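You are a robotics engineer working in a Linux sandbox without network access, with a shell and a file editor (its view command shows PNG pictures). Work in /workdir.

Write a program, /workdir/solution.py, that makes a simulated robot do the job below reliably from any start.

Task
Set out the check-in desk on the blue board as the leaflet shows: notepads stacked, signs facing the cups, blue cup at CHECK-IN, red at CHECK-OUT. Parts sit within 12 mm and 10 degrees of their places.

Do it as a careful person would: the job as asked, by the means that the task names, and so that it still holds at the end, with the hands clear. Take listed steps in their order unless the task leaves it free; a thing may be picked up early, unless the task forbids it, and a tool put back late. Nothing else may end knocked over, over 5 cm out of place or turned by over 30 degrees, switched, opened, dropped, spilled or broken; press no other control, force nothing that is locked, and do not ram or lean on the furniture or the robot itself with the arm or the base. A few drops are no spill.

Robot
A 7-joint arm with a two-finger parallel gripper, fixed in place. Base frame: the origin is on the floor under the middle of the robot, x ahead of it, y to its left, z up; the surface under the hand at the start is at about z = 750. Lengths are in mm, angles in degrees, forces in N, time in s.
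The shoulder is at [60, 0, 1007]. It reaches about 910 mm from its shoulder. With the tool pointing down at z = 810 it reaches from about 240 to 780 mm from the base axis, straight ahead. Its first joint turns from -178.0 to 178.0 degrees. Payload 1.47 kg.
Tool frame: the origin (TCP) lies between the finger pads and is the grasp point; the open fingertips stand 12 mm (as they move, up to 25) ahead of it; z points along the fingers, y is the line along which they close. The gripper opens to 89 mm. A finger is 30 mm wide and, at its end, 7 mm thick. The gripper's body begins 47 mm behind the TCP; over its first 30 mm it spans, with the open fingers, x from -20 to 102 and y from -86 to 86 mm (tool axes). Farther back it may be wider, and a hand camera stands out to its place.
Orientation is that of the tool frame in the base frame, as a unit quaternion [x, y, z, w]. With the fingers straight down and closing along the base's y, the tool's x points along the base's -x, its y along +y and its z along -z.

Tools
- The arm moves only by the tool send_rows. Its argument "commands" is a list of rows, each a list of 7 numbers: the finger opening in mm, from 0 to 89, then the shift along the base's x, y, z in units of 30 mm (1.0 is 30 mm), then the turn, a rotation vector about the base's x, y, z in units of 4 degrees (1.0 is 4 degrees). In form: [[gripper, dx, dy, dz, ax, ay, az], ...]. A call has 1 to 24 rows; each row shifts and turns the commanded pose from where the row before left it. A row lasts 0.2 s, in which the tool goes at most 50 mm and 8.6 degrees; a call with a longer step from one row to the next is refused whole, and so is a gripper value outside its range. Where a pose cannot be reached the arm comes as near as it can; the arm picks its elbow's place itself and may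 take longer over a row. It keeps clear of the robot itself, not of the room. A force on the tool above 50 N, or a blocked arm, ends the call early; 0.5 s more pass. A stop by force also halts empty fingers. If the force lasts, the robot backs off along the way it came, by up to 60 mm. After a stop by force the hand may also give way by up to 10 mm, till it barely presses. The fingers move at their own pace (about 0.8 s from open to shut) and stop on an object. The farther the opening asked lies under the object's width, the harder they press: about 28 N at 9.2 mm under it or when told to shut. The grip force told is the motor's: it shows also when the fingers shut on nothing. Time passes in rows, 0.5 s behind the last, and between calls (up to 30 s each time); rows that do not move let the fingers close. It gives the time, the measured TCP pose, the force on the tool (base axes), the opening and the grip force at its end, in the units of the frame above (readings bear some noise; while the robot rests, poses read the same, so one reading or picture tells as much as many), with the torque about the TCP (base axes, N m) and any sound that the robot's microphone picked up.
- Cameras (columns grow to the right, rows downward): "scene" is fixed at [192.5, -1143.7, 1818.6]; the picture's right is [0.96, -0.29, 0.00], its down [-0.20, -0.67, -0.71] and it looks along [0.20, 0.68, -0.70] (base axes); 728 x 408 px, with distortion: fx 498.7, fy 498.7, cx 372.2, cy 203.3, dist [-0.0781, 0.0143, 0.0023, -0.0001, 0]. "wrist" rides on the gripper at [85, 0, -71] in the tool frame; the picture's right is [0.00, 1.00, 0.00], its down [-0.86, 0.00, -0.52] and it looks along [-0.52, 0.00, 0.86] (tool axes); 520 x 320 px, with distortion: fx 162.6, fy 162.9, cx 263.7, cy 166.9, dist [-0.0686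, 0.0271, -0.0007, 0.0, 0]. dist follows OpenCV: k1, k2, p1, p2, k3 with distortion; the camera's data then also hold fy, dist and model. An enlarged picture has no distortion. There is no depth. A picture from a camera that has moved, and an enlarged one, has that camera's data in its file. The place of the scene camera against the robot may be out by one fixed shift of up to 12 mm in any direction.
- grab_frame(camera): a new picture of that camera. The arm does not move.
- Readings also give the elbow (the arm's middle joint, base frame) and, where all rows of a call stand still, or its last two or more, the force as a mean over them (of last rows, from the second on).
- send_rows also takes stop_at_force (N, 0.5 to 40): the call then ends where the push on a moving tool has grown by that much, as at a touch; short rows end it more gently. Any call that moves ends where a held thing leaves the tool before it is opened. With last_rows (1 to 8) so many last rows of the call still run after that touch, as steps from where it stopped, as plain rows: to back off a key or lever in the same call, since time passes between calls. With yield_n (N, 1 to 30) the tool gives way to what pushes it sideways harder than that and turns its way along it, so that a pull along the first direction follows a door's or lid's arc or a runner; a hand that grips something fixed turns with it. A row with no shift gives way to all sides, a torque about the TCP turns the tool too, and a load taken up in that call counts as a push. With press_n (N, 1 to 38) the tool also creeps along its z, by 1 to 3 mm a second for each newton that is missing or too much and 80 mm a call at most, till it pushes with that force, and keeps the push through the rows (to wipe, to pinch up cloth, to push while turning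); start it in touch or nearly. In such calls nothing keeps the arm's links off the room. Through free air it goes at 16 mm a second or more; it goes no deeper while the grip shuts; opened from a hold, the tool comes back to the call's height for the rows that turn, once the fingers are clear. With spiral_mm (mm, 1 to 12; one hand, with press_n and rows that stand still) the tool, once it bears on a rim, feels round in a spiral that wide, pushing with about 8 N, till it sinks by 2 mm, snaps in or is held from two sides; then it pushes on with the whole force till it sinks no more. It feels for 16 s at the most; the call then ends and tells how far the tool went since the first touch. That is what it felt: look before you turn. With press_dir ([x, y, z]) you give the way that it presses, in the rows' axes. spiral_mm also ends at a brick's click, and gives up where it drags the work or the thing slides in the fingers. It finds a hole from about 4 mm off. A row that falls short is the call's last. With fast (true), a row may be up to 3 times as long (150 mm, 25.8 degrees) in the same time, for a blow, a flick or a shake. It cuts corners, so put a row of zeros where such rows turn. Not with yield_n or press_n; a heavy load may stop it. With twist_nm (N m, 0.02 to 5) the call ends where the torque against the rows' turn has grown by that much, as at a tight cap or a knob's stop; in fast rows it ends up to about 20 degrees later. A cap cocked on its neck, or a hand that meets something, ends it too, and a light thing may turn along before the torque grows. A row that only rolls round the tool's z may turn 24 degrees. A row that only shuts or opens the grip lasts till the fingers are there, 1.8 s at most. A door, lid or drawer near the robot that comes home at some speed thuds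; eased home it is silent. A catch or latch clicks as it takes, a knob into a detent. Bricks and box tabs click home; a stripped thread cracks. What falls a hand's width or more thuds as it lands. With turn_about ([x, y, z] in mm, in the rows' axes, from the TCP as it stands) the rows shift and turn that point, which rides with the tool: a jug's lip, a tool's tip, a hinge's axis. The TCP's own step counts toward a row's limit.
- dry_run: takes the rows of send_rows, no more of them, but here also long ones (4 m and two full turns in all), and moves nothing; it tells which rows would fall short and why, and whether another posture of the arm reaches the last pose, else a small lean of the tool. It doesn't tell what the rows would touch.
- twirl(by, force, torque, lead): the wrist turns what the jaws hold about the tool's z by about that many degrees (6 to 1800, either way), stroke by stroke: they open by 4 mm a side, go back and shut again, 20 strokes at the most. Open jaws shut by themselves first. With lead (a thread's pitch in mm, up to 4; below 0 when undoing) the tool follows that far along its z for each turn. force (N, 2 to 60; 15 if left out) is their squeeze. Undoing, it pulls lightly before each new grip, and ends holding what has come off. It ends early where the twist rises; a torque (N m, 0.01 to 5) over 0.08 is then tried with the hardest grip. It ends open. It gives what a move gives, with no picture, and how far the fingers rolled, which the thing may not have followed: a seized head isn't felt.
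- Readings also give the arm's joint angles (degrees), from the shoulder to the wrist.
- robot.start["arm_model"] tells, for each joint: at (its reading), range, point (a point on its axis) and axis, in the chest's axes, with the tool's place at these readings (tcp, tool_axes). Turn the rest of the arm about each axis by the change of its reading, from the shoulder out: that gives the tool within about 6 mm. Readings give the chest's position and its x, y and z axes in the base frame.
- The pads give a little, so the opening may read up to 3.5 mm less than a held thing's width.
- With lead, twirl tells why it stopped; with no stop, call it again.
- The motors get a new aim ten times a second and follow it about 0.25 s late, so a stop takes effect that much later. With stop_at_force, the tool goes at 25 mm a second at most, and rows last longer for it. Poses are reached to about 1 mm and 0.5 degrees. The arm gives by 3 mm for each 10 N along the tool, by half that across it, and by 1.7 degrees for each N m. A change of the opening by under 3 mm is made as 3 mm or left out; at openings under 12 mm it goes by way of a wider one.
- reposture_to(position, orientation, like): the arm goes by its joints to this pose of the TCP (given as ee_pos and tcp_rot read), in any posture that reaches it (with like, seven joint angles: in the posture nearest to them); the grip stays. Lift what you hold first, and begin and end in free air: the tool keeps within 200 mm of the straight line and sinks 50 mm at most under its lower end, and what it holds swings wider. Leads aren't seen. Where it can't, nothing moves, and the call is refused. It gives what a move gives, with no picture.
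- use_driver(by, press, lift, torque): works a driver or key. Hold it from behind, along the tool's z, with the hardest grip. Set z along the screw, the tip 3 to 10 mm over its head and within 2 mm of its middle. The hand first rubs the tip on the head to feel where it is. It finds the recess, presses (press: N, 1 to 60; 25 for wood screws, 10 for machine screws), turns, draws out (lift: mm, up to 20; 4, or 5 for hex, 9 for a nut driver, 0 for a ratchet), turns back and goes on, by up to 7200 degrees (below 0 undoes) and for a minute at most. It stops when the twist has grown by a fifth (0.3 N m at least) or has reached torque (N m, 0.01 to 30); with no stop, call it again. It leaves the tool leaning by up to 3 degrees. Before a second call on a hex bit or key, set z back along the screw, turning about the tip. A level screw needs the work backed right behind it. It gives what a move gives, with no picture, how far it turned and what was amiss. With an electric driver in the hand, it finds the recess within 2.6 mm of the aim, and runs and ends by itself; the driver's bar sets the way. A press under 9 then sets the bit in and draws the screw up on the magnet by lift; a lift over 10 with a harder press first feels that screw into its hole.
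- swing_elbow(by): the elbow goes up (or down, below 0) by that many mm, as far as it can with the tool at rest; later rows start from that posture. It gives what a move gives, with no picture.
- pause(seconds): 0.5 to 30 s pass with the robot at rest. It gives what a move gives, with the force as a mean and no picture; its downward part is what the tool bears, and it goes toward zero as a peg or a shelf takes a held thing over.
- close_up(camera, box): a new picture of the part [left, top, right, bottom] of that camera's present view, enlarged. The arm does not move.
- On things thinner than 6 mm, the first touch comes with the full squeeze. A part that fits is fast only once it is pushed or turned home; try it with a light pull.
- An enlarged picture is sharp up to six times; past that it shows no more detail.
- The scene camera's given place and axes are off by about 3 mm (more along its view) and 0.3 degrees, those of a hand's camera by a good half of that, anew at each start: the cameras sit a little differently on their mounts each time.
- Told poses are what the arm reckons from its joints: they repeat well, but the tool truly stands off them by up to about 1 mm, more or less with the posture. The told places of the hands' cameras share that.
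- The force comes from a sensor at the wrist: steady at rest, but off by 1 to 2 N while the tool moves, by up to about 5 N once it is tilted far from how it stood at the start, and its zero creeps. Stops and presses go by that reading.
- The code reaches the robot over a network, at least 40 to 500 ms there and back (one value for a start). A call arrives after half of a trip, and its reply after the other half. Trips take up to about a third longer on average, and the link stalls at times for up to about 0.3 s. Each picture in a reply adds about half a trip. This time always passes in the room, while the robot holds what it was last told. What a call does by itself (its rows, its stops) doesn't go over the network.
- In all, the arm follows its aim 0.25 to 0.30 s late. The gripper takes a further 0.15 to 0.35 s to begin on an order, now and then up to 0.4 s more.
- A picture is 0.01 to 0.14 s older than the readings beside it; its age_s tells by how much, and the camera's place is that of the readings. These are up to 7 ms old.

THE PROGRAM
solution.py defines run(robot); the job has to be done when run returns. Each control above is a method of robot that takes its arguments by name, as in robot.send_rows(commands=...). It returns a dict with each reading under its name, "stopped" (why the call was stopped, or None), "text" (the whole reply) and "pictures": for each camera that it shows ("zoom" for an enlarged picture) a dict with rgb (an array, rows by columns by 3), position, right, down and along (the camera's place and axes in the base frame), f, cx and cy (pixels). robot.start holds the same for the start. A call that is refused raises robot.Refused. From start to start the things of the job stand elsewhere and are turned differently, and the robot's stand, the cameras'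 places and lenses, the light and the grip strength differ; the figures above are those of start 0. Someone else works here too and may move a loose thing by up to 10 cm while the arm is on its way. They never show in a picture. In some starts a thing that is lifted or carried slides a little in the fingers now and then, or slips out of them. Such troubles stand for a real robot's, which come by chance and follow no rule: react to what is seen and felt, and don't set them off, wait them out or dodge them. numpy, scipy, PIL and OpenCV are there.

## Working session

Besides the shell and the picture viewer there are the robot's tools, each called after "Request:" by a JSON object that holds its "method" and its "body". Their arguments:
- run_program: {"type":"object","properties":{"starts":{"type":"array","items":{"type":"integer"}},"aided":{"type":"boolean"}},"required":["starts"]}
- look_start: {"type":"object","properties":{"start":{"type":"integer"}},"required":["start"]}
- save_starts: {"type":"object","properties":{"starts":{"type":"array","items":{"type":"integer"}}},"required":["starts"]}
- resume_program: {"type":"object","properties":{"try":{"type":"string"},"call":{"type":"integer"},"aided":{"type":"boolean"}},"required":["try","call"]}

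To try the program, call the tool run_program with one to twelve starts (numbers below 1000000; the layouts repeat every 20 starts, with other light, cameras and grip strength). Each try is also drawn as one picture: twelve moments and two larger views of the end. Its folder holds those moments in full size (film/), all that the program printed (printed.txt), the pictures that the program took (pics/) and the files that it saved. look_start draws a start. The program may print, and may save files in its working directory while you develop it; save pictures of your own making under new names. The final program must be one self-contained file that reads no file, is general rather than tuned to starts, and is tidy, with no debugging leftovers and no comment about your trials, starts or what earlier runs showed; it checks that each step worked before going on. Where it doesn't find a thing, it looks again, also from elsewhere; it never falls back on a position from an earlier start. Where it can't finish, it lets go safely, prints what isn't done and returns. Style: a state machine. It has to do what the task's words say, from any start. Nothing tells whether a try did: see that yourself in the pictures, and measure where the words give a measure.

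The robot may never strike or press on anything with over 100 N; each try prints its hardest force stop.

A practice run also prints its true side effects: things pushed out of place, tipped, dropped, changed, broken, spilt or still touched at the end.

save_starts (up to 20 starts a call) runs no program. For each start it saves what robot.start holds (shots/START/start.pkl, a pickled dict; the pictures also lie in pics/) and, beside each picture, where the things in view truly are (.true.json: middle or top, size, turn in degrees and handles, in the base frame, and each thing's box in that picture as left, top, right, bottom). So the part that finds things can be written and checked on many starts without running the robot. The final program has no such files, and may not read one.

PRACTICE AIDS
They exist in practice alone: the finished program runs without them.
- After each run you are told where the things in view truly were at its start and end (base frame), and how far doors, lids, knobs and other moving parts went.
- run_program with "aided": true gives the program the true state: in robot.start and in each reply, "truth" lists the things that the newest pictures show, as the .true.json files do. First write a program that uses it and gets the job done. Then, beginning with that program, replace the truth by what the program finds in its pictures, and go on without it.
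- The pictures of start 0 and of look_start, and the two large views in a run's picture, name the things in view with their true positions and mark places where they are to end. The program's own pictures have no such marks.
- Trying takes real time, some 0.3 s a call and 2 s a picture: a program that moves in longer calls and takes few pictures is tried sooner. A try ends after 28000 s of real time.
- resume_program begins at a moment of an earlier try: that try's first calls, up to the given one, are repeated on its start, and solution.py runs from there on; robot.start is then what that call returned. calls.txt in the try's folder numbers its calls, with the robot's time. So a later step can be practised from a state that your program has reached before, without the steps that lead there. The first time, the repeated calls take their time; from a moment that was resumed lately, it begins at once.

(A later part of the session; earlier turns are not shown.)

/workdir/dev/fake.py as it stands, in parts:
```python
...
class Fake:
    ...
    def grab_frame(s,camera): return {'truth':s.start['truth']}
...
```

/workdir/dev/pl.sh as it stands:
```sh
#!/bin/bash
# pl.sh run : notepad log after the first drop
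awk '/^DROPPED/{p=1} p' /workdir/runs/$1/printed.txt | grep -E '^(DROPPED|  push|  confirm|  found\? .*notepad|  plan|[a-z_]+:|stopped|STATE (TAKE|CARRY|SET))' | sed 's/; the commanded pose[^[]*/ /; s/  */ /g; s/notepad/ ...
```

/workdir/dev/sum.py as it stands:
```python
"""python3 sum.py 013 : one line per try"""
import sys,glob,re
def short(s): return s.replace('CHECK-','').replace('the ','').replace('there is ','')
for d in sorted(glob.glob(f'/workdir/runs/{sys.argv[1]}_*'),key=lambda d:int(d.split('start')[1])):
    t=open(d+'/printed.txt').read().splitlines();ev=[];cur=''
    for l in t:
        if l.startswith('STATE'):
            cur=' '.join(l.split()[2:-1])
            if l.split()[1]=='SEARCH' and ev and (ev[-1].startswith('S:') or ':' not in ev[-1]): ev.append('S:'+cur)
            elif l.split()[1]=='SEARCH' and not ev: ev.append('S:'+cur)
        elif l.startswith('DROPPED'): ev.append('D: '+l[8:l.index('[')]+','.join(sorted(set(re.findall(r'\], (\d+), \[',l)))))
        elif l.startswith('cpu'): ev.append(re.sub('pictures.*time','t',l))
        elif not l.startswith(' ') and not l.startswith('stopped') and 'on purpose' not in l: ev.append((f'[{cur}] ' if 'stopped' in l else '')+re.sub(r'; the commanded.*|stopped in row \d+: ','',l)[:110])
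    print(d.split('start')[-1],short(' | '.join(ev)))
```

Request:
{"method": "run_program", "body": {"starts": [167,169,173,180,175,176,177,178], "aided": true}}

```text
start 167: the program ran to its end; ended at 1115 s after 568 calls; force stops 0; side effects: none; picture: runs/036_start167/film.png
truly, at the start (base frame, mm): mesh pen pot middle [525.0, -460.0, 800.0], turned -90.0 degrees; whiteboard eraser middle [522.0, 280.0, 769.0], turned -9.0 degrees; yellow notepad middle [338.0, 297.0, 792.0], turned -90.0 degrees; yellow notepad middle [337.0, -525.0, 792.0], turned -113.0 degrees; hand gel middle [740.0, -256.0, 802.0], turned -109.0 degrees; check-in sign middle [703.0, -451.0, 770.0], turned -169.0 degrees; check-out sign middle [731.0, 262.0, 770.0], turned 5.0 degrees; cup holder middle [737.0, -34.0, 765.0], turned -89.0 degrees; blue paper cup middle [727.0, 90.0, 790.0], turned -88.0 degrees; cup holder middle [716.0, -154.0, 765.0], turned -92.0 degrees; red paper cup middle [727.0, 90.0, 798.0], turned -88.0 degrees; desk board middle [445.0, -100.0, 773.0], turned -90.0 degrees; left notepad cover middle [338.0, 296.0, 795.0], turned to -0.0 degrees (shut 0.0, open 182.0); notepad rest middle [338.0, 297.0, 770.0], turned -90.0 degrees; check-out sign face middle [733.0, 244.0, 793.0], turned to -0.9 degrees (shut -55.0, open 60.0); sign rest middle [731.0, 262.0, 760.0], turned -176.0 degrees
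truly, at the end (base frame, mm): mesh pen pot middle [556.0, 102.0, 806.0], turned -117.0 degrees; whiteboard eraser middle [560.0, -301.0, 775.0], turned 0.0 degrees; yellow notepad middle [542.0, -101.0, 788.0], turned -90.0 degrees; yellow notepad middle [542.0, -102.0, 782.0], turned -90.0 degrees; hand gel middle [740.0, -256.0, 802.0], turned -109.0 degrees; check-in sign middle [703.0, -451.0, 770.0], turned -169.0 degrees; check-out sign middle [731.0, 262.0, 770.0], turned 5.0 degrees; cup holder middle [737.0, -34.0, 765.0], turned -89.0 degrees; blue paper cup middle [727.0, 90.0, 790.0], turned -88.0 degrees; cup holder middle [716.0, -154.0, 765.0], turned -92.0 degrees; red paper cup middle [727.0, 90.0, 798.0], turned -88.0 degrees; left notepad cover middle [542.0, -102.0, 791.0], turned to -0.0 degrees (shut 0.0, open 182.0); desk board middle [445.0, -100.0, 773.0], turned -90.0 degrees; right notepad cover middle [542.0, -103.0, 785.0], turned to -0.0 degrees (shut 0.0, open 182.0)
truly, parts that move: left notepad cover turns from 0 (shut) to 182 (open) degrees: -0 at the start, -0 to -0 on the way, -0 at the end; check-out sign face turns from -55 (shut) to 60 (open) degrees: -0.9 at the start, -0.9 to -0.9 on the way, -0.9 at the end; right notepad cover turns from 0 (shut) to 182 (open) degrees: -0 at the start, -0 to -0 on the way, -0 at the end; check-in sign face turns from -55 (shut) to 60 (open) degrees: -0.9 at the start, -0.9 to -0.9 on the way, -0.9 at the end

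start 169: the program ran to its end; ended at 616 s after 293 calls; force stops 0; side effects: none; picture: runs/036_start169/film.png
truly, at the start (base frame, mm): mesh pen pot middle [535.0, -443.0, 800.0], turned -91.0 degrees; whiteboard eraser middle [531.0, 278.0, 769.0], turned -6.0 degrees; yellow notepad middle [335.0, 323.0, 792.0], turned -82.0 degrees; yellow notepad middle [324.0, -528.0, 792.0], turned -81.0 degrees; hand gel middle [700.0, -295.0, 802.0], turned -107.0 degrees; check-in sign middle [712.0, -463.0, 770.0], turned 161.0 degrees; check-out sign middle [738.0, 222.0, 770.0], turned 1.0 degrees; cup holder middle [713.0, -19.0, 765.0], turned -73.0 degrees; blue paper cup middle [714.0, 111.0, 790.0], turned -96.0 degrees; cup holder middle [717.0, -170.0, 765.0], turned -87.0 degrees; red paper cup middle [714.0, 111.0, 798.0], turned -96.0 degrees; desk board middle [445.0, -100.0, 773.0], turned -90.0 degrees; right notepad cover middle [324.0, -529.0, 795.0], turned to -0.0 degrees (shut 0.0, open 182.0)
truly, at the end (base frame, mm): mesh pen pot middle [557.0, 99.0, 806.0], turned -33.0 degrees; whiteboard eraser middle [559.0, -300.0, 775.0], turned 0.0 degrees; yellow notepad middle [279.0, -36.0, 758.0], turned -141.0 degrees; yellow notepad middle [542.0, -104.0, 782.0], turned -90.0 degrees; hand gel middle [700.0, -295.0, 802.0], turned -107.0 degrees; check-in sign middle [712.0, -463.0, 770.0], turned 161.0 degrees; check-out sign middle [738.0, 222.0, 770.0], turned 1.0 degrees; cup holder middle [713.0, -19.0, 765.0], turned -73.0 degrees; blue paper cup middle [714.0, 111.0, 790.0], turned -96.0 degrees; cup holder middle [717.0, -170.0, 765.0], turned -87.0 degrees; red paper cup middle [714.0, 111.0, 798.0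], turned -96.0 degrees; left notepad cover middle [279.0, -37.0, 761.0], turned to -0.0 degrees (shut 0.0, open 182.0); desk board middle [445.0, -100.0, 773.0], turned -90.0 degrees; right notepad cover middle [542.0, -105.0, 785.0], turned to -0.0 degrees (shut 0.0, open 182.0); notepad rest middle [335.0, 323.0, 770.0], turned -82.0 degrees
truly, parts that move: right notepad cover turns from 0 (shut) to 182 (open) degrees: -0 at the start, -0 to -0 on the way, -0 at the end; left notepad cover turns from 0 (shut) to 182 (open) degrees: -0 at the start, -0 to -0 on the way, -0 at the end; check-out sign face turns from -55 (shut) to 60 (open) degrees: -0.9 at the start, -0.9 to -0.9 on the way, -0.9 at the end; check-in sign face turns from -55 (shut) to 60 (open) degrees: -0.9 at the start, -0.9 to -0.9 on the way, -0.9 at the end

start 173: the program ran to its end; ended at 896 s after 514 calls; force stops 0; side effects: none; picture: runs/036_start173/film.png
truly, at the start (base frame, mm): mesh pen pot middle [509.0, -480.0, 800.0], turned -94.0 degrees; whiteboard eraser middle [528.0, 272.0, 769.0], turned -12.0 degrees; yellow notepad middle [327.0, 309.0, 792.0], turned -79.0 degrees; yellow notepad middle [340.0, -535.0, 792.0], turned -89.0 degrees; hand gel middle [722.0, -284.0, 802.0], turned -84.0 degrees; check-in sign middle [711.0, -464.0, 770.0], turned 156.0 degrees; check-out sign middle [732.0, 240.0, 770.0], turned 7.0 degrees; cup holder middle [714.0, -56.0, 765.0], turned -84.0 degrees; blue paper cup middle [711.0, 103.0, 790.0], turned -88.0 degrees; cup holder middle [705.0, -179.0, 765.0], turned -68.0 degrees; red paper cup middle [711.0, 103.0, 798.0], turned -88.0 degrees; desk board middle [445.0, -100.0, 773.0], turned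 -90.0 degrees
truly, at the end (base frame, mm): mesh pen pot middle [559.0, 100.0, 806.0], turned -35.0 degrees; whiteboard eraser middle [560.0, -301.0, 775.0], turned 0.0 degrees; yellow notepad middle [342.0, -185.0, 758.0], turned -90.0 degrees; yellow notepad middle [542.0, -99.0, 782.0], turned -90.0 degrees; hand gel middle [722.0, -284.0, 802.0], turned -84.0 degrees; check-in sign middle [711.0, -464.0, 770.0], turned 156.0 degrees; check-out sign middle [732.0, 240.0, 770.0], turned 7.0 degrees; cup holder middle [714.0, -56.0, 765.0], turned -84.0 degrees; blue paper cup middle [711.0, 103.0, 790.0], turned -88.0 degrees; cup holder middle [705.0, -179.0, 765.0], turned -68.0 degrees; red paper cup middle [711.0, 103.0, 798.0], turned -88.0 degrees; left notepad cover middle [342.0, -185.0, 761.0], turned to -0.0 degrees (shut 0.0, open 182.0); desk board middle [445.0, -100.0, 773.0], turned -90.0 degrees; right notepad cover middle [542.0, -100.0, 785.0], turned to -0.0 degrees (shut 0.0, open 182.0)
truly, parts that move: left notepad cover turns from 0 (shut) to 182 (open) degrees: -0 at the start, -0 to -0 on the way, -0 at the end; right notepad cover turns from 0 (shut) to 182 (open) degrees: -0 at the start, -0 to -0 on the way, -0 at the end; check-out sign face turns from -55 (shut) to 60 (open) degrees: -0.9 at the start, -0.9 to -0.9 on the way, -0.9 at the end; check-in sign face turns from -55 (shut) to 60 (open) degrees: -0.9 at the start, -0.9 to -0.9 on the way, -0.9 at the end

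start 180: the program ran to its end; ended at 807 s after 431 calls; force stops 0; side effects: none; picture: runs/036_start180/film.png
truly, at the start (base frame, mm): mesh pen pot middle [509.0, -446.0, 800.0], turned -98.0 degrees; whiteboard eraser middle [535.0, 257.0, 769.0], turned -2.0 degrees; yellow notepad middle [321.0, 317.0, 792.0], turned -95.0 degrees; yellow notepad middle [335.0, -530.0, 792.0], turned -93.0 degrees; hand gel middle [714.0, -262.0, 802.0], turned -98.0 degrees; check-in sign middle [737.0, -454.0, 770.0], turned -163.0 degrees; check-out sign middle [729.0, 240.0, 770.0], turned -4.0 degrees; cup holder middle [708.0, -15.0, 765.0], turned -86.0 degrees; blue paper cup middle [706.0, 123.0, 790.0], turned -89.0 degrees; cup holder middle [692.0, -160.0, 765.0], turned -92.0 degrees; red paper cup middle [706.0, 123.0, 798.0], turned -89.0 degrees; right notepad cover middle [335.0, -531.0, 795.0], turned to -0.0 degrees (shut 0.0, open 182.0); desk board middle [445.0, -100.0, 773.0], turned -90.0 degrees
truly, at the end (base frame, mm): mesh pen pot middle [561.0, 101.0, 806.0], turned -40.0 degrees; whiteboard eraser middle [561.0, -300.0, 775.0], turned 0.0 degrees; yellow notepad middle [542.0, -98.0, 788.0], turned -90.0 degrees; yellow notepad middle [542.0, -99.0, 782.0], turned -90.0 degrees; hand gel middle [714.0, -262.0, 802.0], turned -98.0 degrees; check-out sign middle [729.0, 240.0, 770.0], turned -4.0 degrees; cup holder middle [708.0, -15.0, 765.0], turned -86.0 degrees; blue paper cup middle [706.0, 123.0, 790.0], turned -89.0 degrees; cup holder middle [692.0, -160.0, 765.0], turned -92.0 degrees; red paper cup middle [706.0, 123.0, 798.0], turned -89.0 degrees; left notepad cover middle [542.0, -99.0, 791.0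], turned to -0.0 degrees (shut 0.0, open 182.0); desk board middle [445.0, -100.0, 773.0], turned -90.0 degrees; right notepad cover middle [542.0, -100.0, 785.0], turned to -0.0 degrees (shut 0.0, open 182.0)
truly, parts that move: right notepad cover turns from 0 (shut) to 182 (open) degrees: -0 at the start, -0 to -0 on the way, -0 at the end; left notepad cover turns from 0 (shut) to 182 (open) degrees: -0 at the start, -0 to -0 on the way, -0 at the end; check-out sign face turns from -55 (shut) to 60 (open) degrees: -0.9 at the start, -0.9 to -0.9 on the way, -0.9 at the end; check-in sign face turns from -55 (shut) to 60 (open) degrees: -0.9 at the start, -0.9 to -0.9 on the way, -0.9 at the end

start 175: the program ran to its end; ended at 859 s after 427 calls; force stops 0; side effects: none; picture: runs/036_start175/film.png
truly, at the start (base frame, mm): mesh pen pot middle [512.0, -408.0, 800.0], turned -73.0 degrees; whiteboard eraser middle [528.0, 296.0, 769.0], turned 4.0 degrees; yellow notepad middle [340.0, 378.0, 792.0], turned -83.0 degrees; yellow notepad middle [335.0, -455.0, 792.0], turned -87.0 degrees; hand gel middle [694.0, -207.0, 802.0], turned -92.0 degrees; check-in sign middle [711.0, -393.0, 770.0], turned -166.0 degrees; check-out sign middle [727.0, 298.0, 770.0], turned 11.0 degrees; cup holder middle [701.0, -8.0, 765.0], turned -90.0 degrees; blue paper cup middle [720.0, 126.0, 790.0], turned -101.0 degrees; cup holder middle [700.0, -119.0, 765.0], turned -85.0 degrees; red paper cup middle [720.0, 126.0, 798.0], turned -101.0 degrees; left notepad cover middle [341.0, 378.0, 795.0], turned to -0.0 degrees (shut 0.0, open 182.0)
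truly, at the end (base frame, mm): mesh pen pot middle [560.0, 149.0, 806.0], turned -13.0 degrees; whiteboard eraser middle [560.0, -250.0, 775.0], turned 0.0 degrees; yellow notepad middle [547.0, -48.0, 796.0], turned -90.0 degrees; yellow notepad middle [548.0, -48.0, 790.0], turned -89.0 degrees; hand gel middle [694.0, -207.0, 802.0], turned -92.0 degrees; check-in sign middle [711.0, -393.0, 770.0], turned -166.0 degrees; check-out sign middle [727.0, 298.0, 770.0], turned 11.0 degrees; cup holder middle [701.0, -8.0, 765.0], turned -90.0 degrees; blue paper cup middle [720.0, 126.0, 790.0], turned -101.0 degrees; cup holder middle [700.0, -119.0, 765.0], turned -85.0 degrees; red paper cup middle [720.0, 126.0, 798.0], turned -101.0 degrees; left notepad cover middle [546.0, -49.0, 799.0], turned to -0.0 degrees (shut 0.0, open 182.0); right notepad cover middle [548.0, -49.0, 793.0], turned to -0.0 degrees (shut 0.0, open 182.0); desk board middle [445.0, -50.0, 773.0], turned -90.0 degrees
truly, parts that move: left notepad cover turns from 0 (shut) to 182 (open) degrees: -0 at the start, -0 to -0 on the way, -0 at the end; right notepad cover turns from 0 (shut) to 182 (open) degrees: -0 at the start, -0 to -0 on the way, -0 at the end; check-in sign face turns from -55 (shut) to 60 (open) degrees: -0.9 at the start, -0.9 to -0.9 on the way, -0.9 at the end; check-out sign face turns from -55 (shut) to 60 (open) degrees: -0.9 at the start, -0.9 to -0.9 on the way, -0.9 at the end

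start 176: the program ran to its end; ended at 619 s after 354 calls; force stops 0; side effects: none; picture: runs/036_start176/film.png
truly, at the start (base frame, mm): mesh pen pot middle [519.0, -462.0, 800.0], turned -94.0 degrees; whiteboard eraser middle [530.0, 265.0, 769.0], turned 1.0 degrees; yellow notepad middle [321.0, 313.0, 792.0], turned -93.0 degrees; yellow notepad middle [334.0, -505.0, 792.0], turned -92.0 degrees; hand gel middle [738.0, -296.0, 802.0], turned -79.0 degrees; check-in sign middle [741.0, -459.0, 770.0], turned -174.0 degrees; check-out sign middle [719.0, 258.0, 770.0], turned 1.0 degrees; cup holder middle [707.0, -12.0, 765.0], turned -106.0 degrees; blue paper cup middle [715.0, 94.0, 790.0], turned -67.0 degrees; cup holder middle [718.0, -153.0, 765.0], turned -98.0 degrees; red paper cup middle [715.0, 94.0, 798.0], turned -67.0 degrees; right notepad cover middle [334.0, -505.0, 795.0], turned to -0.0 degrees (shut 0.0, open 182.0); notepad rest middle [334.0, -505.0, 770.0], turned -92.0 degrees; desk board middle [445.0, -100.0, 773.0], turned -90.0 degrees
truly, at the end (base frame, mm): mesh pen pot middle [558.0, 99.0, 806.0], turned -38.0 degrees; whiteboard eraser middle [560.0, -300.0, 775.0], turned 0.0 degrees; yellow notepad middle [542.0, -100.0, 788.0], turned -90.0 degrees; yellow notepad middle [543.0, -98.0, 782.0], turned -90.0 degrees; hand gel middle [738.0, -296.0, 802.0], turned -79.0 degrees; check-out sign middle [719.0, 258.0, 770.0], turned 1.0 degrees; cup holder middle [707.0, -12.0, 765.0], turned -106.0 degrees; blue paper cup middle [715.0, 94.0, 790.0], turned -67.0 degrees; cup holder middle [718.0, -153.0, 765.0], turned -98.0 degrees; red paper cup middle [715.0, 94.0, 798.0], turned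 -67.0 degrees; left notepad cover middle [542.0, -100.0, 791.0], turned to -0.0 degrees (shut 0.0, open 182.0); desk board middle [445.0, -100.0, 773.0], turned -90.0 degrees; right notepad cover middle [543.0, -99.0, 785.0], turned to -0.0 degrees (shut 0.0, open 182.0)
truly, parts that move: right notepad cover turns from 0 (shut) to 182 (open) degrees: -0 at the start, -0 to -0 on the way, -0 at the end; left notepad cover turns from 0 (shut) to 182 (open) degrees: -0 at the start, -0 to -0 on the way, -0 at the end; check-out sign face turns from -55 (shut) to 60 (open) degrees: -0.9 at the start, -0.9 to -0.9 on the way, -0.9 at the end; check-in sign face turns from -55 (shut) to 60 (open) degrees: -0.9 at the start, -0.9 to -0.9 on the way, -0.9 at the end

start 177: the program ran to its end; ended at 688 s after 369 calls; force stops 0; side effects: none; picture: runs/036_start177/film.png
truly, at the start (base frame, mm): mesh pen pot middle [513.0, -469.0, 800.0], turned -86.0 degrees; whiteboard eraser middle [511.0, 242.0, 769.0], turned 19.0 degrees; yellow notepad middle [325.0, 327.0, 792.0], turned -94.0 degrees; yellow notepad middle [331.0, -529.0, 792.0], turned -77.0 degrees; hand gel middle [737.0, -303.0, 802.0], turned -109.0 degrees; check-in sign middle [704.0, -453.0, 770.0], turned -169.0 degrees; check-out sign middle [718.0, 227.0, 770.0], turned 1.0 degrees; cup holder middle [727.0, -34.0, 765.0], turned -114.0 degrees; blue paper cup middle [708.0, 80.0, 790.0], turned -82.0 degrees; cup holder middle [725.0, -155.0, 765.0], turned -111.0 degrees; red paper cup middle [708.0, 80.0, 798.0], turned -82.0 degrees; left notepad cover middle [325.0, 326.0, 795.0], turned to -0.0 degrees (shut 0.0, open 182.0); desk board middle [445.0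, -100.0, 773.0], turned -90.0 degrees
truly, at the end (base frame, mm): mesh pen pot middle [559.0, 98.0, 806.0], turned -28.0 degrees; whiteboard eraser middle [561.0, -301.0, 775.0], turned 0.0 degrees; yellow notepad middle [542.0, -100.0, 788.0], turned -90.0 degrees; yellow notepad middle [542.0, -102.0, 782.0], turned -90.0 degrees; hand gel middle [737.0, -303.0, 802.0], turned -109.0 degrees; check-in sign middle [704.0, -453.0, 770.0], turned -169.0 degrees; check-out sign middle [718.0, 227.0, 770.0], turned 1.0 degrees; cup holder middle [727.0, -34.0, 765.0], turned -114.0 degrees; blue paper cup middle [708.0, 80.0, 790.0], turned -82.0 degrees; cup holder middle [725.0, -155.0, 765.0], turned -111.0 degrees; red paper cup middle [708.0, 80.0, 798.0], turned -82.0 degrees; left notepad cover middle [542.0, -101.0, 791.0], turned to -0.0 degrees (shut 0.0, open 182.0); desk board middle [445.0, -100.0, 773.0], turned -90.0 degrees; right notepad cover middle [542.0, -103.0, 785.0], turned to -0.0 degrees (shut 0.0, open 182.0)
truly, parts that move: left notepad cover turns from 0 (shut) to 182 (open) degrees: -0 at the start, -0 to 0.1 on the way, -0 at the end; right notepad cover turns from 0 (shut) to 182 (open) degrees: -0 at the start, -0 to -0 on the way, -0 at the end; check-out sign face turns from -55 (shut) to 60 (open) degrees: -0.9 at the start, -0.9 to -0.9 on the way, -0.9 at the end; check-in sign face turns from -55 (shut) to 60 (open) degrees: -0.9 at the start, -0.9 to -0.9 on the way, -0.9 at the end

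start 178: the program ran to its end; ended at 632 s after 356 calls; force stops 0; side effects: none; picture: runs/036_start178/film.png
truly, at the start (base frame, mm): mesh pen pot middle [512.0, -364.0, 800.0], turned -88.0 degrees; whiteboard eraser middle [529.0, 357.0, 769.0], turned 9.0 degrees; yellow notepad middle [343.0, 427.0, 792.0], turned -93.0 degrees; yellow notepad middle [322.0, -444.0, 792.0], turned -75.0 degrees; hand gel middle [723.0, -160.0, 802.0], turned -112.0 degrees; check-in sign middle [698.0, -354.0, 770.0], turned 160.0 degrees; check-out sign middle [734.0, 346.0, 770.0], turned -7.0 degrees; cup holder middle [744.0, 89.0, 765.0], turned -80.0 degrees; blue paper cup middle [737.0, 191.0, 790.0], turned -75.0 degrees; cup holder middle [744.0, -66.0, 765.0], turned -92.0 degrees; red paper cup middle [737.0, 191.0, 798.0], turned -75.0 degrees; desk board middle [445.0, 0.0, 773.0], turned -90.0 degrees; right notepad cover middle [322.0, -445.0, 795.0], turned to -0.0 degrees (shut 0.0, open 182.0); notepad rest middle [322.0, -444.0, 770.0], turned -75.0 degrees; check-in sign face middle [704.0, -337.0, 793.0], turned to -0.9 degrees (shut -55.0, open 60.0); sign rest middle [698.0, -354.0, 760.0], turned -19.0 degrees
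truly, at the end (base frame, mm): mesh pen pot middle [561.0, 200.0, 806.0], turned -26.0 degrees; whiteboard eraser middle [562.0, -199.0, 775.0], turned 0.0 degrees; yellow notepad middle [543.0, 1.0, 782.0], turned -90.0 degrees; yellow notepad middle [543.0, 0.0, 788.0], turned -90.0 degrees; hand gel middle [723.0, -160.0, 802.0], turned -112.0 degrees; check-in sign middle [698.0, -354.0, 770.0], turned 160.0 degrees; check-out sign middle [734.0, 346.0, 770.0], turned -7.0 degrees; cup holder middle [744.0, 89.0, 765.0], turned -80.0 degrees; blue paper cup middle [737.0, 191.0, 790.0], turned -75.0 degrees; cup holder middle [744.0, -66.0, 765.0], turned -92.0 degrees; red paper cup middle [737.0, 191.0, 798.0], turned -75.0 degrees; right notepad cover middle [543.0, 0.0, 791.0], turned to -0.0 degrees (shut 0.0, open 182.0); desk board middle [445.0, 0.0, 773.0], turned -90.0 degrees; left notepad cover middle [543.0, 0.0, 785.0], turned to -0.0 degrees (shut 0.0, open 182.0)
truly, parts that move: right notepad cover turns from 0 (shut) to 182 (open) degrees: -0 at the start, -0 to 0.4 on the way, -0 at the end; check-in sign face turns from -55 (shut) to 60 (open) degrees: -0.9 at the start, -0.9 to -0.9 on the way, -0.9 at the end; left notepad cover turns from 0 (shut) to 182 (open) degrees: -0 at the start, -0 to -0 on the way, -0 at the end; check-out sign face turns from -55 (shut) to 60 (open) degrees: -0.9 at the start, -0.9 to -0.9 on the way, -0.9 at the end
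```

```bash
cd /workdir; python3 dev/sum.py 036 | sed 's/push: no way to push upper notepad | /NP /g; s/Not in place.*gel\.//' | cut -c1-700; for s in 175; do echo == $s; dev/pl.sh 036_start$s | head -40; done; echo; dev/pl.sh 036_start169 | tail -12; dev/pl.sh 036_start173 | tail -32
```

```text
167 [pen pot] carry: held thing left tool | take: fingers did not get pen pot | take: fingers did not get pen pot | D: lower notepad 0 | D: upper notepad 0 | push: no free way | push: no free way | push: no free way |  | cpu 137 t 1114.8 MB 359
169 D: lower notepad 14 | D: upper notepad 0 | push: a pose is out of reach | push: a pose is out of reach | search: a pose is out of reach | search: a pose is out of reach | search: a pose is out of reach | search: a pose is out of reach | search: a pose is out of reach | search: a pose is out of reach | search: a pose is out of reach | search: a pose is out of reach | search: a pose is out of reach | search: a pose is out of reach | finish: a pose is out of reach | search: a pose is out of reach | search: a pose is out of reach | search: a pose is out of reach | search: a pose is out of reach | search: a pose is out of reach | search: a pose is out of reach | search: a pose is out of reach
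173 take: pen pot has moved | D: lower notepad 10 | D: upper notepad 0 | NP NP NP NP NP NP NP NP NP Not in place: upper notepad, IN sign, OUT sign, IN holder, OUT holder, blue cup, red c | cpu 190 t 895.1 MB 363
175 D: lower notepad 0 | push: no way to push lower notepad | D: upper notepad 0 |  | cpu 88 t 858.8 MB 356
176 D: lower notepad 15 | D: upper notepad 0 |  | cpu 107 t 618.9 MB 355
177 D: lower notepad 12 | D: upper notepad 11 |  | cpu 103 t 687.5 MB 356
178 D: lower notepad 11 | D: upper notepad 0 |  | cpu 127 t 632.2 MB 359
180 D: lower notepad 0 | D: upper notepad 0 |  | cpu 109 t 807.4 MB 355
== 175
DROPPED lower pad [218.9, -290.7, 879.9] {"('yel', [331.0, -222.0, 758.0], 0, [756.0, 761.0])"}
stopped: let go on purpose [218.9, -290.7, 879.9] [0.8 4. 0.5]
carry: let go on purpose
 found? lower pad 1 (([ 279.1, -256.9, 756. ]), (32.4), (0.12), 0.45, (3.8), 0, True) ERR [-51.9 -34.9 0. 13.4]
 found? lower pad 3 (([ 330.6, -221.3, 756.1]), (18.5), (0.73), 0.97, (4.0), 0, True) ERR [-0.4 0.7 0.1 -0.5]
 plan 0 0 None
 push 180 6 [ 299. -227. 756.] 70 0 757.2 7 0 0 1 [ 449. -226. 776.]
 found? lower pad 1 (([ 293.4, -227.3, 756. ]), (3.1), (0.72), 0.96, (4.0), 0, True) ERR [-0.6 -0.3 0. 0.1]
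 plan 0 0 None
 push 180.0 2 [ 254. -227. 756.] 70 0 757.2 25 0 0 5 [ 424. -227. 776.]
 confirm lower pad [ 254.4 -224.4 756.5] 0.81 0.98 1.35 [2.9 0.3] VERIFY ERR [-0.6 0.6 0.5 -0.2]
 plan 48 48 (7.3, 3.9, 33, [0.88, 0.47, -0.0], [-81.0, 4.0, 3.0], [-111.0, 22.0, 0.0, 141.0, 36.0, 82.0, -67.0], [542.0, -50.0, 780.0])
 confirm lower pad [ 254.8 -225.3 756. ] 0.85 0.99 1.49 [1.1 0.1] APPROACH ERR [-0.2 -0.3 -0. -0.3]
STATE TAKE lower pad 368.2
 confirm lower pad [ 254.9 -225.4 755.9] 0.87 0.98 1.37 [0.2 0. ] TAKE ERR [-0.1 -0.4 -0.1 -0.3]
STATE CARRY lower pad 385.7
stopped: stopped in row 11: the force on the tool changed by as much as was asked [427.0, -55.6, 843.5] [-0.2 3.6 -1.1]
STATE SET_DOWN lower pad 416.6
 push 0.0 2 [548. -50. 780.] 70 0 777.0 25 0 0 0 [387. -50. 795.]
 confirm lower pad [548.9 -57.6 780.8] 0.42 0.96 1.41 [7.9 1.6] VERIFY ERR [-0.1 0.4 1.8 0.6] tilt 6
 push 90.0 2 [549. -50. 780.] 70 0 777.0 25 0 0 1 [ 549. -204. 795.]
 confirm lower pad [551.8 -56.2 780.2] 0.44 0.94 1.42 [7.8 4. ] VERIFY ERR [ 3.8 -8.2 1.2 -5. ] tilt 6
push: there is no way to push the lower pad
 found? lower pad 1 (([548.3, -48.3, 781.1]), (0.7), (0.37), 0.96, (5.0), 0, True) ERR [ 0.3 -0.3 2.1 -0.3] tilt 6
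 found? lower pad 3 (([547.8, -48.5, 788.3]), (0.6), (0.64), 0.97, (5.0), 6, True) ERR [-0.2 -0.5 9.3 -0.4] tilt 6
 plan 56 56 (13.7, 7.2, 33, [0.79, -0.62, -0.0], [-82.0, -5.0, 3.0], [97.0, 33.0, -1.0, 114.0, -46.0, 92.0, 50.0], [542.0, -50.0, 786.0])
 confirm upper pad [341.1 377.4 790.5] 0.76 0.98 1.56 [2.1 0.1] APPROACH ERR [ 1.1 -0.6 0.5 -0.5]
STATE TAKE upper pad 545.6
 confirm upper pad [341.3 376.7 790.7] 0.77 0.98 1.41 [0.7 0.2] TAKE ERR [ 0.3 -1.3 0.7 -0.2]
STATE CARRY upper pad 563.2
DROPPED upper pad [230.2, 195.3, 872.6] {"('yel', [339.0, 110.0, 758.0], 0, [756.0, 761.0])"}
stopped: let go on purpose [230.2, 195.3, 872.6] [-2. -0.4 -0.7]
carry: let go on purpose
 found? upper pad 1 (([296.9, 160.8, 756. ]), (-26.2), (0.09), 0.3, (4.0), 0, True) ERR [-42.1 50.8 0. 3.8]
 found? upper pad 3 (([338.5, 109.4, 756.1]), (-29.7), (0.68), 0.96, (3.9), 0, True) ERR [-0.5 -0.6 0.1 0.3]
 plan 0 0 None
 push 270 6 [325. 60. 756.] 70 0 757.2 25 0 0 16 [374. 256. 776.]
 found? upper pad 1 (([325.7, 58.2, 756.2]), (-10.6), (0.51), 0.98, (4.0), 0, True) ERR [-0.3 0.2 0.2 0.4]
 plan 0 0 None
 push -90.0 2 [ 325. -185. 756.] 70 0 757.2 25 0 0 4 [326. 213. 776.]

search: a pose is out of reach
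search: a pose is out of reach
search: a pose is out of reach
search: a pose is out of reach
search: a pose is out of reach
search: a pose is out of reach
search: a pose is out of reach
search: a pose is out of reach
finish: a pose is out of reach
search: a pose is out of reach
search: a pose is out of reach
finish: a pose is out of reach
stopped: stopped in row 13: the force on the tool changed by as much as was asked [332.3, 85.9, 776.4] [-0.2 0.4 0. ]
stopped: stopped in row 11: the force on the tool changed by as much as was asked [332.3, 49.3, 776.3] [-0.2 0. 0. ]
stopped: stopped in row 18: the force on the tool changed by as much as was asked [332.4, -12.3, 776.0] [-0.3 0. -0.1]
stopped: stopped in row 11: the force on the tool changed by as much as was asked [332.3, -47.1, 776.3] [0.1 0.3 0.5]
 confirm upper pad [ 342.4 -183. 755.9] 0.78 0.97 1.59 [10.6 0. ] VERIFY ERR [ 0.4 2. -0.1 -0.1]
 plan 0 0 None
push: there is no way to push the upper pad
 found? upper pad 1 (([ 341.8, -184.1, 756.2]), (-0.2), (0.66), 0.95, (4.0), 0, True) ERR [-0.2 0.9 0.2 -0.2]
 plan 0 0 None
push: there is no way to push the upper pad
 found? upper pad 1 (([ 341.9, -184.1, 756.5]), (-0.2), (0.65), 0.95, (4.0), 0, True) ERR [-0.1 0.9 0.5 -0.2]
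 plan 0 0 None
push: there is no way to push the upper pad
 found? upper pad 1 (([ 341.8, -184.2, 756.6]), (-0.2), (0.65), 0.95, (4.0), 0, True) ERR [-0.2 0.8 0.6 -0.2]
 plan 0 0 None
push: there is no way to push the upper pad
 found? upper pad 1 (([ 341.8, -184.2, 756.4]), (-0.3), (0.64), 0.95, (4.0), 0, True) ERR [-0.2 0.8 0.4 -0.3]
 plan 0 0 None
push: there is no way to push the upper pad
 found? upper pad 1 (([ 341.7, -184.1, 756.4]), (-0.2), (0.64), 0.95, (4.0), 0, True) ERR [-0.3 0.9 0.4 -0.2]
 plan 0 0 None
push: there is no way to push the upper pad
 found? upper pad 1 (([ 341.7, -184.2, 756.3]), (-0.3), (0.65), 0.95, (4.0), 0, True) ERR [-0.3 0.8 0.3 -0.3]
 plan 0 0 None
push: there is no way to push the upper pad
 found? upper pad 1 (([ 341.8, -184.2, 756.4]), (-0.2), (0.65), 0.95, (4.0), 0, True) ERR [-0.2 0.8 0.4 -0.2]
 plan 0 0 None
push: there is no way to push the upper pad
 found? upper pad 1 (([ 341.9, -184.1, 756.3]), (-0.2), (0.64), 0.95, (4.0), 0, True) ERR [-0.1 0.9 0.3 -0.2]
 plan 0 0 None
push: there is no way to push the upper pad
 found? upper pad 1 (([ 341.8, -184.2, 756.4]), (-0.2), (0.66), 0.95, (4.0), 0, True) ERR [-0.2 0.8 0.4 -0.2]
```

```bash
cd /workdir && awk '/STATE TAKE lower notepad 368/{p=1} p' runs/036_start175/printed.txt | head -34 | cut -c1-210; echo; awk '/DROPPED upper/{p=1} p' runs/036_start169/printed.txt | grep -v fallen | sed -n 14,42p | cut -c1-230
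```

```text
STATE TAKE lower notepad 368.2
  at [ 120.1 -220.8  792.6] err [-0.1  0.1  0.5] [-0.1  0.1  0.1] F [-0.4  3.2 -0.1] w 32.9 q [-109   22   -2  141   36   82  -67]
  at [ 178.  -221.1  764.5] err [ 0.2 -0.5 -1.1] [0.  0.1 0.2] F [0. 3. 0.] w 32.9 q [-104   26    2  143   45   75  -68]
  confirm lower notepad [ 254.9 -225.4  755.9] 0.87 0.98 1.37 [0.2 0. ] TAKE ERR [-0.1 -0.4 -0.1 -0.3]
  at [ 178.1 -221.2  764.4] err [-0.1 -0.3  0.2] [-0.1  0.2 -0.3] F [-0.6  3.2 -0.4] w 32.9 q [-104   26    2  143   46   75  -68]
  at [ 177.2 -221.3  788.2] err [ 0.1 -0.1  0.3] [0.2 0.  0.2] F [-0.2  3.2 -0.9] w 33.3 q [-108   31    2  139   44   86  -76]
  grip 0 -> 6.3 23.1 F [-0.9  3.5  2.1] [-0.22, -0.61, -0.53] [177.5, -221.3, 788.9]
STATE CARRY lower notepad 385.7
  at [ 177.5 -221.2  803.9] err [-0.2  0.  -0.2] [ 0.3  1.  -0. ] F [-0.7  3.5 -1.4] w 5.9 q [-108   28    2  140   44   87  -75]
  at [ 270.7 -166.   835.7] err [-0.7  0.5 -0.3] [ 0.1  0.  -0.2] F [ 0.4  3.9 -0.9] w 5.9 q [-97  23  15 141  44  87 -68]
stopped: stopped in row 11: the force on the tool changed by as much as was asked; the commanded pose now lies on the row's line, as far along as the tool got [427.0, -55.6, 843.5] [-0.2  3.6 -1.1]
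  at [426.7 -55.7 857.4] err [ 0.4 -0.3 -0.7] [-0.1  0.   0.2] F [-0.6  3.7 -1.3] w 6.3 q [-79   8  34 160  97  73 -72]
  at [438.4 -46.  942.1] err [-0.1  0.5  0.1] [0.  0.  0.2] F [-0.6  3.7 -1.3] w 6.3 q [-74 -24  36 168 109  81 -49]
STATE SET_DOWN lower notepad 416.6
  at [438.4 -46.  853.1] err [-0.5 -0.2 -0.8] [ 0.1 -0.1 -0.3] F [-0.6  3.5 -1.1] w 6.3 q [-77   7  36 163 108  72 -75]
  at [438.4 -46.  817.1] err [ 0.8 -0.1  1. ] [-0.5  0.1  0.2] F [-0.8  3.5  0.2] w 6.3 q [-78  20  35 159 107  67 -84]
  grip 32 -> 31.4 0.1 F [-0.4  3.3 -0.9] [-0.1, -0.09, -0.47] [439.2, -46.2, 818.0]
  at [441.8 -46.  795.3] err [ 0.8  0.1 -0. ] [ 0.2 -0.2 -0.1] F [-0.5  3.2 -0.2] w 31.4 q [-70  10  40 157 108  49 -58]
  at [427.8 -46.  795.3] err [-0.5 -0.2 -0. ] [-0.1  0.3 -0.1] F [-0.6  2.9 -0.5] w 31.4 q [-71   7  40 160 107  50 -58]
  at [391.8 -46.  807.3] err [ 0.3  0.5 -0.5] [ 0.1 -0.1  0.1] F [-0.4  2.9 -0.4] w 31.4 q [-73  -2  37 166 102  57 -55]
STATE PUSH lower notepad 434.4
  push 0.0 2 [548. -50. 780.] 70 0 777.0 25 0 0 0 [387. -50. 795.]
  repo [369.7   2.3 851. ] err [ 0.7 -0.3 -0. ] [ 0.  0. -0.] want [-41 -14  19 156  51  59 -32] q [-41 -14  18 156  51  59 -32] None
  repo [386.5 -49.7 945.5] err [0.2 0.  0.5] [-0.  0.  0.] want [ -9 -26   0 146   0  61  -9] q [ -9 -26   0 146   0  61  -9] None
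  at [386.5 -49.7 895.5] err [-0.  -0.2 -1.1] [0.  0.1 0. ] F [-0.2  0.2  0.1] w 31.4 q [ -9 -22   0 151   0  51  -9]
  grip 70 -> 69.6 0.0 F [-0.1  0.1  0.3] [-0.01, -0.02, 0.02] [386.5, -49.8, 894.5]
  at [386.5 -49.7 820.5] err [-0.7 -0.1  0.8] [0.  0.1 0. ] F [ 0.  -0.2  0.6] w 69.6 q [ -8 -11   0 156   0  35  -9]
  at [386.5 -49.7 795.5] err [ 0.2  0.  -0.2] [ 0. -0.  0.] F [0.  0.  0.2] w 69.6 q [ -8  -6   0 157   0  29  -9]
  at [444.  -49.7 795.5] err [-0.1 -0.1 -0.6] [0.  0.1 0. ] F [-0.3 -0.1  0.2] w 69.6 q [ -8   3   0 146   0  31  -7]
  at [428.9 -49.8 794.9] err [ 0.1 -0.5  0.5] [ 0.  -0.1  0. ] F [-0.1  0.   0.2] w 69.6 q [ -8   1   0 149   0  30  -8]
  at [428.9 -49.8 894.9] err [-0.2  0.4 -0.5] [ 0.  -0.1  0. ] F [-0.4 -0.1  0.3] w 69.6 q [ -8 -13   0 143   0  50  -8]
STATE VERIFY lower notepad 455.6
  confirm lower notepad [548.9 -57.6 780.8] 0.42 0.96 1.41 [7.9 1.6] VERIFY ERR [-0.1  0.4  1.8  0.6] tilt 6
STATE CHOOSE lower notepad 455.6

  repo [277.3  -8.1 955.3] err [-0.3 -0.3  0.1] [ 0.  -0.1 -0.1] want [ -1 -35  -6 148   2  84 -26] q [ -1 -35  -6 148   2  84 -26] None
  repo [265.6 -74.8 955.8] err [-0.3 -0.2 -0.2] [-0.1 -0.  -0. ] want [-14 -35 -19 148   6  84 -78] q [-13 -35 -20 148   6  84 -78] None
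  repo [ 233.9 -137.1  956.5] err [-0.2 -0.5 -0.6] [ 0.2 -0.1 -0.3] want [ -27  -35  -32  148   10   84 -130] q [ -25  -35  -33  148    9   84 -129] None
  at [ 233.9 -137.1  956.5] err [-0.1 -0.2  0.7] [-0.2 -0.3  0.2] F [-0.4  0.2 -0.3] w 32.8 q [ -25  -36  -33  148    9   84 -129]
  found? upper notepad 1 (([272.5,  12.3, 755.9]), (-33.4), (0.12), 0.38, (3.0), 0, True) ERR [-6.5 48.3 -0.1 17.6]
  found? upper notepad 3 (([278.8, -36. , 756.6]), (-51.4), (0.67), 0.93, (2.9), 0, True) ERR [-0.2  0.   0.6 -0.4]
STATE CHOOSE upper notepad 458.8
STATE APPROACH upper notepad 458.8
  plan 0 0 None
STATE PUSH upper notepad 458.8
  push 0 6 [314. -64. 756.] 88 36 757.2 7 0 0 25 [205.  47. 770.]
  at [ 233.8 -137.3 1177.2] err [-0.1  1.1  0.2] [-0.1  0.1  0. ] F [-0.3  0.2  0. ] w 32.8 q [ -21  -35  -28  113   16  116 -114]
  repo [ 263.6 -275.8 1178.7] err [ 0.3 -0.  -0.3] [0.2 0.2 0. ] want [-32 -42 -12 123 -13  77 -58] q [-31 -42 -12 123 -14  77 -58] None
  repo [ 333.  -289.4 1299.2] err [-0.6  0.3 -0. ] [ 0.2  0.1 -0.2] want [-43 -49   4 134 -42  38  -2] q [-43 -49   4 134 -42  38  -2] None
  at [ 452.2 -136.4 1280.5] err [ 0.5 -0.4 -0.7] [-0.3 -0.4  0. ] F [ 0.2  0.5 -0.2] w 32.8 q [-48 -54  18 143 -84   4  64]
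  at [ 438.4   -6.  1036.6] err [-0.4  0.2  0.6] [0.  0.2 0.4] F [ 0.2  0.4 -0.1] w 32.8 q [ -6 -52   3 169 -59  12  55]
  at [204.9  47.  869.5] err [ 0.1 -0.7  0.3] [ 0.   0.1 -0.1] F [-0.3  0.1 -0.2] w 32.8 q [ 50 -88 -36 179 -36  89 101]
  at [204.9  47.  869.5] err [ 0.3 -0.7  0.4] [ 0.   0.1 -0. ] F [-0.3 -0.1 -0.2] w 32.8 q [ 51 -88 -36 178 -36  89 101]
  grip 88 -> 88.0 0.0 F [ 0.1 -0.1 -0.4] [0.01, 0.0, -0.02] [205.1, 47.1, 869.8]
  at [204.9  47.  794.5] err [ 1.   0.3 26.8] [ 0.   0.1 -0.1] F [ 0.2 -0.1 -0.4] w 88.0 q [  66 -116  -70  181  -69  116  118]
push: a pose is out of reach
STATE RECOVER upper notepad 512.9
  at [204.9  47.  869.5] err [-0.3  0.3 -0.3] [-0.3 -0.1 -0. ] F [-0.3  0.  -0.3] w 88.0 q [  73 -106  -50  176  -51  109  120]
STATE CHOOSE upper notepad 515.1
STATE SEARCH upper notepad 515.1
  at [204.6  47.3 912.5] err [-0.2 -0.2  0.1] [ 0.1 -0.   0. ] F [ 0.   0.1 -0.2] w 88.0 q [ 76 -99 -38 170 -40 107 121]
  repo [ 237.9   18.3 1025.7] err [-0.3  0.2  0.2] [-0.2  0.2 -0.2] want [ 61 -66 -13 152 -30 105 127] q [ 55 -64 -11 152 -28 103 123] None
  repo [ 248.1  127.4 1056.5] err [0.2 0.4 0.3] [-0.2  0.1  0. ] want [ 45 -32  12 134 -19 102 133] q [ 45 -32  11 133 -19 103 133] None
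  at [248.1 127.4 956.5] err [-0.7 -0.5 -0.4] [ 0.  -0.1  0. ] F [ 0.1  0.  -0.4] w 88.0 q [ 46 -29  12 148 -19  87 139]
```

```bash
cd /workdir && awk '/STATE CARRY pen pot/{p=1} /STATE APPROACH eraser/{p=0} p' runs/036_start167/printed.txt | grep -v '^  \(at\|repo\|fallen\)' | cut -c1-230 | head -60
```

```text
STATE CARRY pen pot 94.1
stopped: stopped in row 23: the held thing left the tool; the commanded pose is now the measured one [481.4, -66.3, 897.0] [ 0.2  0.1 -0.5]
carry: stopped in row 23: the held thing left the tool; the commanded pose is now the measured one
STATE RECOVER pen pot 106.2
  grip 26 -> 26.0 0.0 F [-0.3 -0.1 -0.2] [0.02, -0.04, 0.0] [481.3, -66.2, 897.1]
STATE CHOOSE pen pot 114.2
STATE SEARCH pen pot 114.2
  found? pen pot 1 (([ 485.4, -104.6,  755.8]), (33.9), (0.04), 0.0, (5.0), 0, True) ERR [-28.6 152.4  23.8   0. ] tilt 87
  found? pen pot 3 (([ 514.2, -207.8,  796.3]), (-82.5), (0.5), 1.0, (4.6), 87, True) ERR [ 0.2 49.2 64.3  0. ] tilt 87
STATE CHOOSE pen pot 145.7
STATE APPROACH pen pot 145.7
  plan 156 975 (6.2, 4.2, 26, [0.32, 0.46, -0.83], [-40.0, 17.0, 92.0], [-59.0, 62.0, 0.0, 60.0, 56.0, 101.0, -19.0], [560.0, 99.0, 756.0])
  grip 26 -> 26.0 0.0 F [-0.1  0.3 -0.4] [-0.03, -0.02, 0.0] [460.7, -100.3, 1019.8]
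  confirm pen pot [ 513.7 -210.6  795.8] 0.57 1.0 1.17 [2.8 1.2] APPROACH ERR [-0.3 46.4 63.8  0. ] tilt 87
STATE TAKE pen pot 166.7
  confirm pen pot [ 516.3 -210.5  795.3] 0.58 1.0 0.86 [2.7 1.9] TAKE ERR [ 2.3 46.5 63.3  0. ] tilt 87
  grip 0 -> 10.0 27.5 F [ 0.1  0.  -0.1] [-0.02, 0.01, 0.01] [532.5, -300.1, 841.6]
take: the fingers did not get the pen pot
STATE RECOVER pen pot 184.8
  grip 26 -> 26.0 0.0 F [0.1 0.  0. ] [0.0, 0.02, 0.01] [532.5, -300.1, 841.6]
STATE CHOOSE pen pot 192.5
STATE SEARCH pen pot 192.5
  found? pen pot 1 (([ 520. , -211. ,  794.9]), (-87.4), (0.53), 1.0, (5.0), 87, True) ERR [ 4.  49.  62.9  0. ] tilt 87
STATE CHOOSE pen pot 225.8
STATE APPROACH pen pot 225.8
  plan 156 1022 (8.6, 4.2, 26, [0.19, 0.53, -0.83], [-43.0, 6.0, 92.0], [-63.0, 57.0, 1.0, 73.0, 63.0, 99.0, 143.0], [560.0, 99.0, 756.0])
  grip 26 -> 26.0 0.0 F [-0.4 -0.1 -0.2] [0.01, -0.04, -0.01] [484.2, -195.9, 1019.4]
  confirm pen pot [ 519.7 -210.6  795.7] 0.59 1.0 1.66 [1.  0.4] APPROACH ERR [ 3.7 49.4 63.7  0. ] tilt 87
STATE TAKE pen pot 246.7
  confirm pen pot [ 519.2 -210.7  796.2] 0.63 1.0 1.34 [0.7 1. ] TAKE ERR [ 3.2 49.3 64.2  0. ] tilt 87
  grip 0 -> 10.0 27.8 F [ 0.  -0.2 -0.3] [0.01, 0.0, 0.01] [518.9, -301.2, 844.6]
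take: the fingers did not get the pen pot
STATE RECOVER pen pot 264.2
  grip 26 -> 26.0 0.1 F [-0.1 -0.2 -0.3] [0.04, 0.0, 0.01] [518.9, -301.2, 844.6]
STATE CHOOSE pen pot 271.9
STATE SEARCH pen pot 271.9
  found? pen pot 1 (([ 520.5, -213.4,  795.1]), (-98.2), (0.55), 1.0, (5.0), 87, True) ERR [ 6.5 49.6 63.1  0. ] tilt 87
STATE CHOOSE pen pot 302.4
STATE APPROACH pen pot 302.4
  plan 161 1082 (8.7, 4.2, 26, [0.56, 0.05, -0.83], [-5.0, -44.0, 92.0], [-59.0, 59.0, 1.0, 60.0, 33.0, 102.0, -143.0], [560.0, 99.0, 756.0])
  grip 26 -> 26.0 0.1 F [-0.2  0.2 -0.2] [-0.03, -0.03, 0.0] [487.2, -196.7, 1020.2]
  confirm pen pot [ 519.6 -213.7  796.5] 0.6 1.0 1.43 [1.6 1. ] APPROACH ERR [ 5.6 49.3 64.5  0. ] tilt 87
STATE TAKE pen pot 317.9
  confirm pen pot [ 519.9 -213.5  795.9] 0.58 1.0 1.23 [0.7 0.6] TAKE ERR [ 5.9 49.5 63.9  0. ] tilt 87
  grip 0 -> 9.6 27.6 F [-0.2  0.2  0.2] [0.11, -0.03, -0.01] [467.0, -300.9, 806.5]
STATE CARRY pen pot 332.6
STATE SET_DOWN pen pot 347.8
stopped: stopped in row 7: the force on the tool changed by as much as was asked; the commanded pose now lies on the row's line, as far along as the tool got [543.0, 139.7, 850.7] [-0.4  0.   0.5]
  grip 26 -> 25.6 0.0 F [-0.3  0.   0. ] [0.01, -0.02, 0.02] [543.0, 139.7, 850.7]
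STATE VERIFY pen pot 357.0
  confirm pen pot [556.9 102.  755.7] 0.58 1.0 2.0 [4.5 0. ] VERIFY ERR [ 0.9  0.  -0.3  0. ]
STATE CHOOSE pen pot 357.0
```

```bash
cd /workdir && awk '/DROPPED upper/{p=1} p' runs/036_start169/printed.txt | grep -v fallen | sed -n 56,90p | cut -c1-190; grep -n -E '^ *[0-9]+' runs/036_start175/calls.txt | awk '/41[0-9]\.[0-9]|42[0-9]\.[0-9]|38[0-9]\.[0-9]|39[0-9]\.[0-9]/' | cut -c1-100 | head -30; head -3 runs/036_start175/calls.txt | cut -c1-150
```

```text
  repo [ 280.4 -369.6 1055.6] err [ 0.2  0.2 -0.4] [-0.   0.1  0.1] want [-56 -36   0 153 -53  23  -9] q [-56 -36  -1 154 -53  23  -8] None
  repo [ 407.  -253.1 1043.4] err [ 0.3 -0.3 -0. ] [-0.1 -0.2  0. ] want [-64 -37  16 156 -84  -7  51] q [-69 -38  20 157 -81 -10  49] None
  repo [376.1 -79.5 923. ] err [ 0.5 -0.1 -0.3] [ 0.  -0.1  0.1] want [ -72  -38   33  159 -115  -37  110] q [ -72  -38   32  159 -115  -37  110] None
  at [180.3  20.4 878.8] err [ 50.6 -13.1  -5.3] [ -2.5 -13.6   8.4] F [ 0.1 -0.1 -0.3] w 88.0 q [ -58  -29   32  159 -150  -52  172]
  at [180.3  20.4 878.8] err [ 50.7 -13.2  -5.3] [ -2.6 -13.6   8.4] F [ 0.   0.1 -0.2] w 88.0 q [ -58  -29   32  159 -150  -52  172]
push: a pose is out of reach
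STATE RECOVER upper notepad 583.0
STATE CHOOSE upper notepad 583.0
STATE SEARCH upper notepad 583.0
  at [231.    7.2 920.4] err [ -0.4   0.1 -13.5] [0. 0. 0.] F [-0.3 -0.2 -0.1] w 88.0 q [ -56  -32   28  155 -152  -60  175]
search: a pose is out of reach
STATE RECOVER upper notepad 584.4
STATE CHOOSE upper notepad 584.4
STATE SEARCH upper notepad 584.4
  at [230.6   7.3 920.4] err [  0.3  -0.3 -12.7] [0. 0. 0.] F [-0.3 -0.1 -0.3] w 88.0 q [ -56  -33   28  155 -152  -60  175]
search: a pose is out of reach
STATE RECOVER upper notepad 585.5
STATE CHOOSE upper notepad 585.5
STATE SEARCH upper notepad 585.5
  at [230.9   7.  920.4] err [ -0.1   0.1 -12.8] [0. 0. 0.] F [-0.2 -0.2 -0.3] w 88.0 q [ -56  -33   28  155 -152  -60  175]
search: a pose is out of reach
STATE RECOVER upper notepad 586.7
STATE CHOOSE upper notepad 586.7
STATE SEARCH upper notepad 586.7
  at [230.8   7.1 920.4] err [  0.1  -0.1 -12.8] [0. 0. 0.] F [-0.4 -0.3 -0.4] w 88.0 q [ -56  -33   28  155 -152  -60  175]
search: a pose is out of reach
STATE RECOVER upper notepad 587.9
STATE CHOOSE upper notepad 587.9
STATE SEARCH upper notepad 587.9
  at [230.9   7.  920.4] err [  0.    0.  -12.8] [0. 0. 0.] F [-0.4  0.1 -0.3] w 88.0 q [ -56  -33   28  155 -152  -60  175]
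search: a pose is out of reach
STATE RECOVER upper notepad 589.1
STATE CHOOSE upper notepad 589.1
STATE SEARCH upper notepad 589.1
  at [230.9   7.  920.4] err [  0.    0.  -12.8] [0. 0. 0.] F [-0.3  0.1 -0.3] w 88.0 q [ -56  -33   28  155 -152  -60  175]
201:201 380.5 s send_rows
202:202 382.6 s send_rows
203:203 384.2 s pause
204:204 385.7 s pause
205:205 387.4 s send_rows
206:206 393.7 s send_rows
210:210 415.1 s send_rows
211:211 416.6 s pause
212:212 419.0 s send_rows
213:213 420.6 s pause
214:214 423.3 s send_rows
215:215 425.3 s send_rows
216:216 426.7 s pause
217:217 429.7 s send_rows
1 1.6 s reposture_to
2 3.0 s send_rows
3 3.4 s close_up
```

```bash
cd /workdir && cat > solution.py <<'E'
def run(robot):
    print(robot.start['ee_pos'], robot.start['tcp_rot'], robot.start['width'], robot.start['wrist_torque'])
    for c in ('wrist','scene'):
        r=robot.grab_frame(camera=c)
        print([(t['name'],t['centre'],t['yaw'],t.get('tilt'),t.get('foot_top_z')) for t in r.get('truth',[]) if 'notepad' in t['name']])
E
```

```text
(no output)
```

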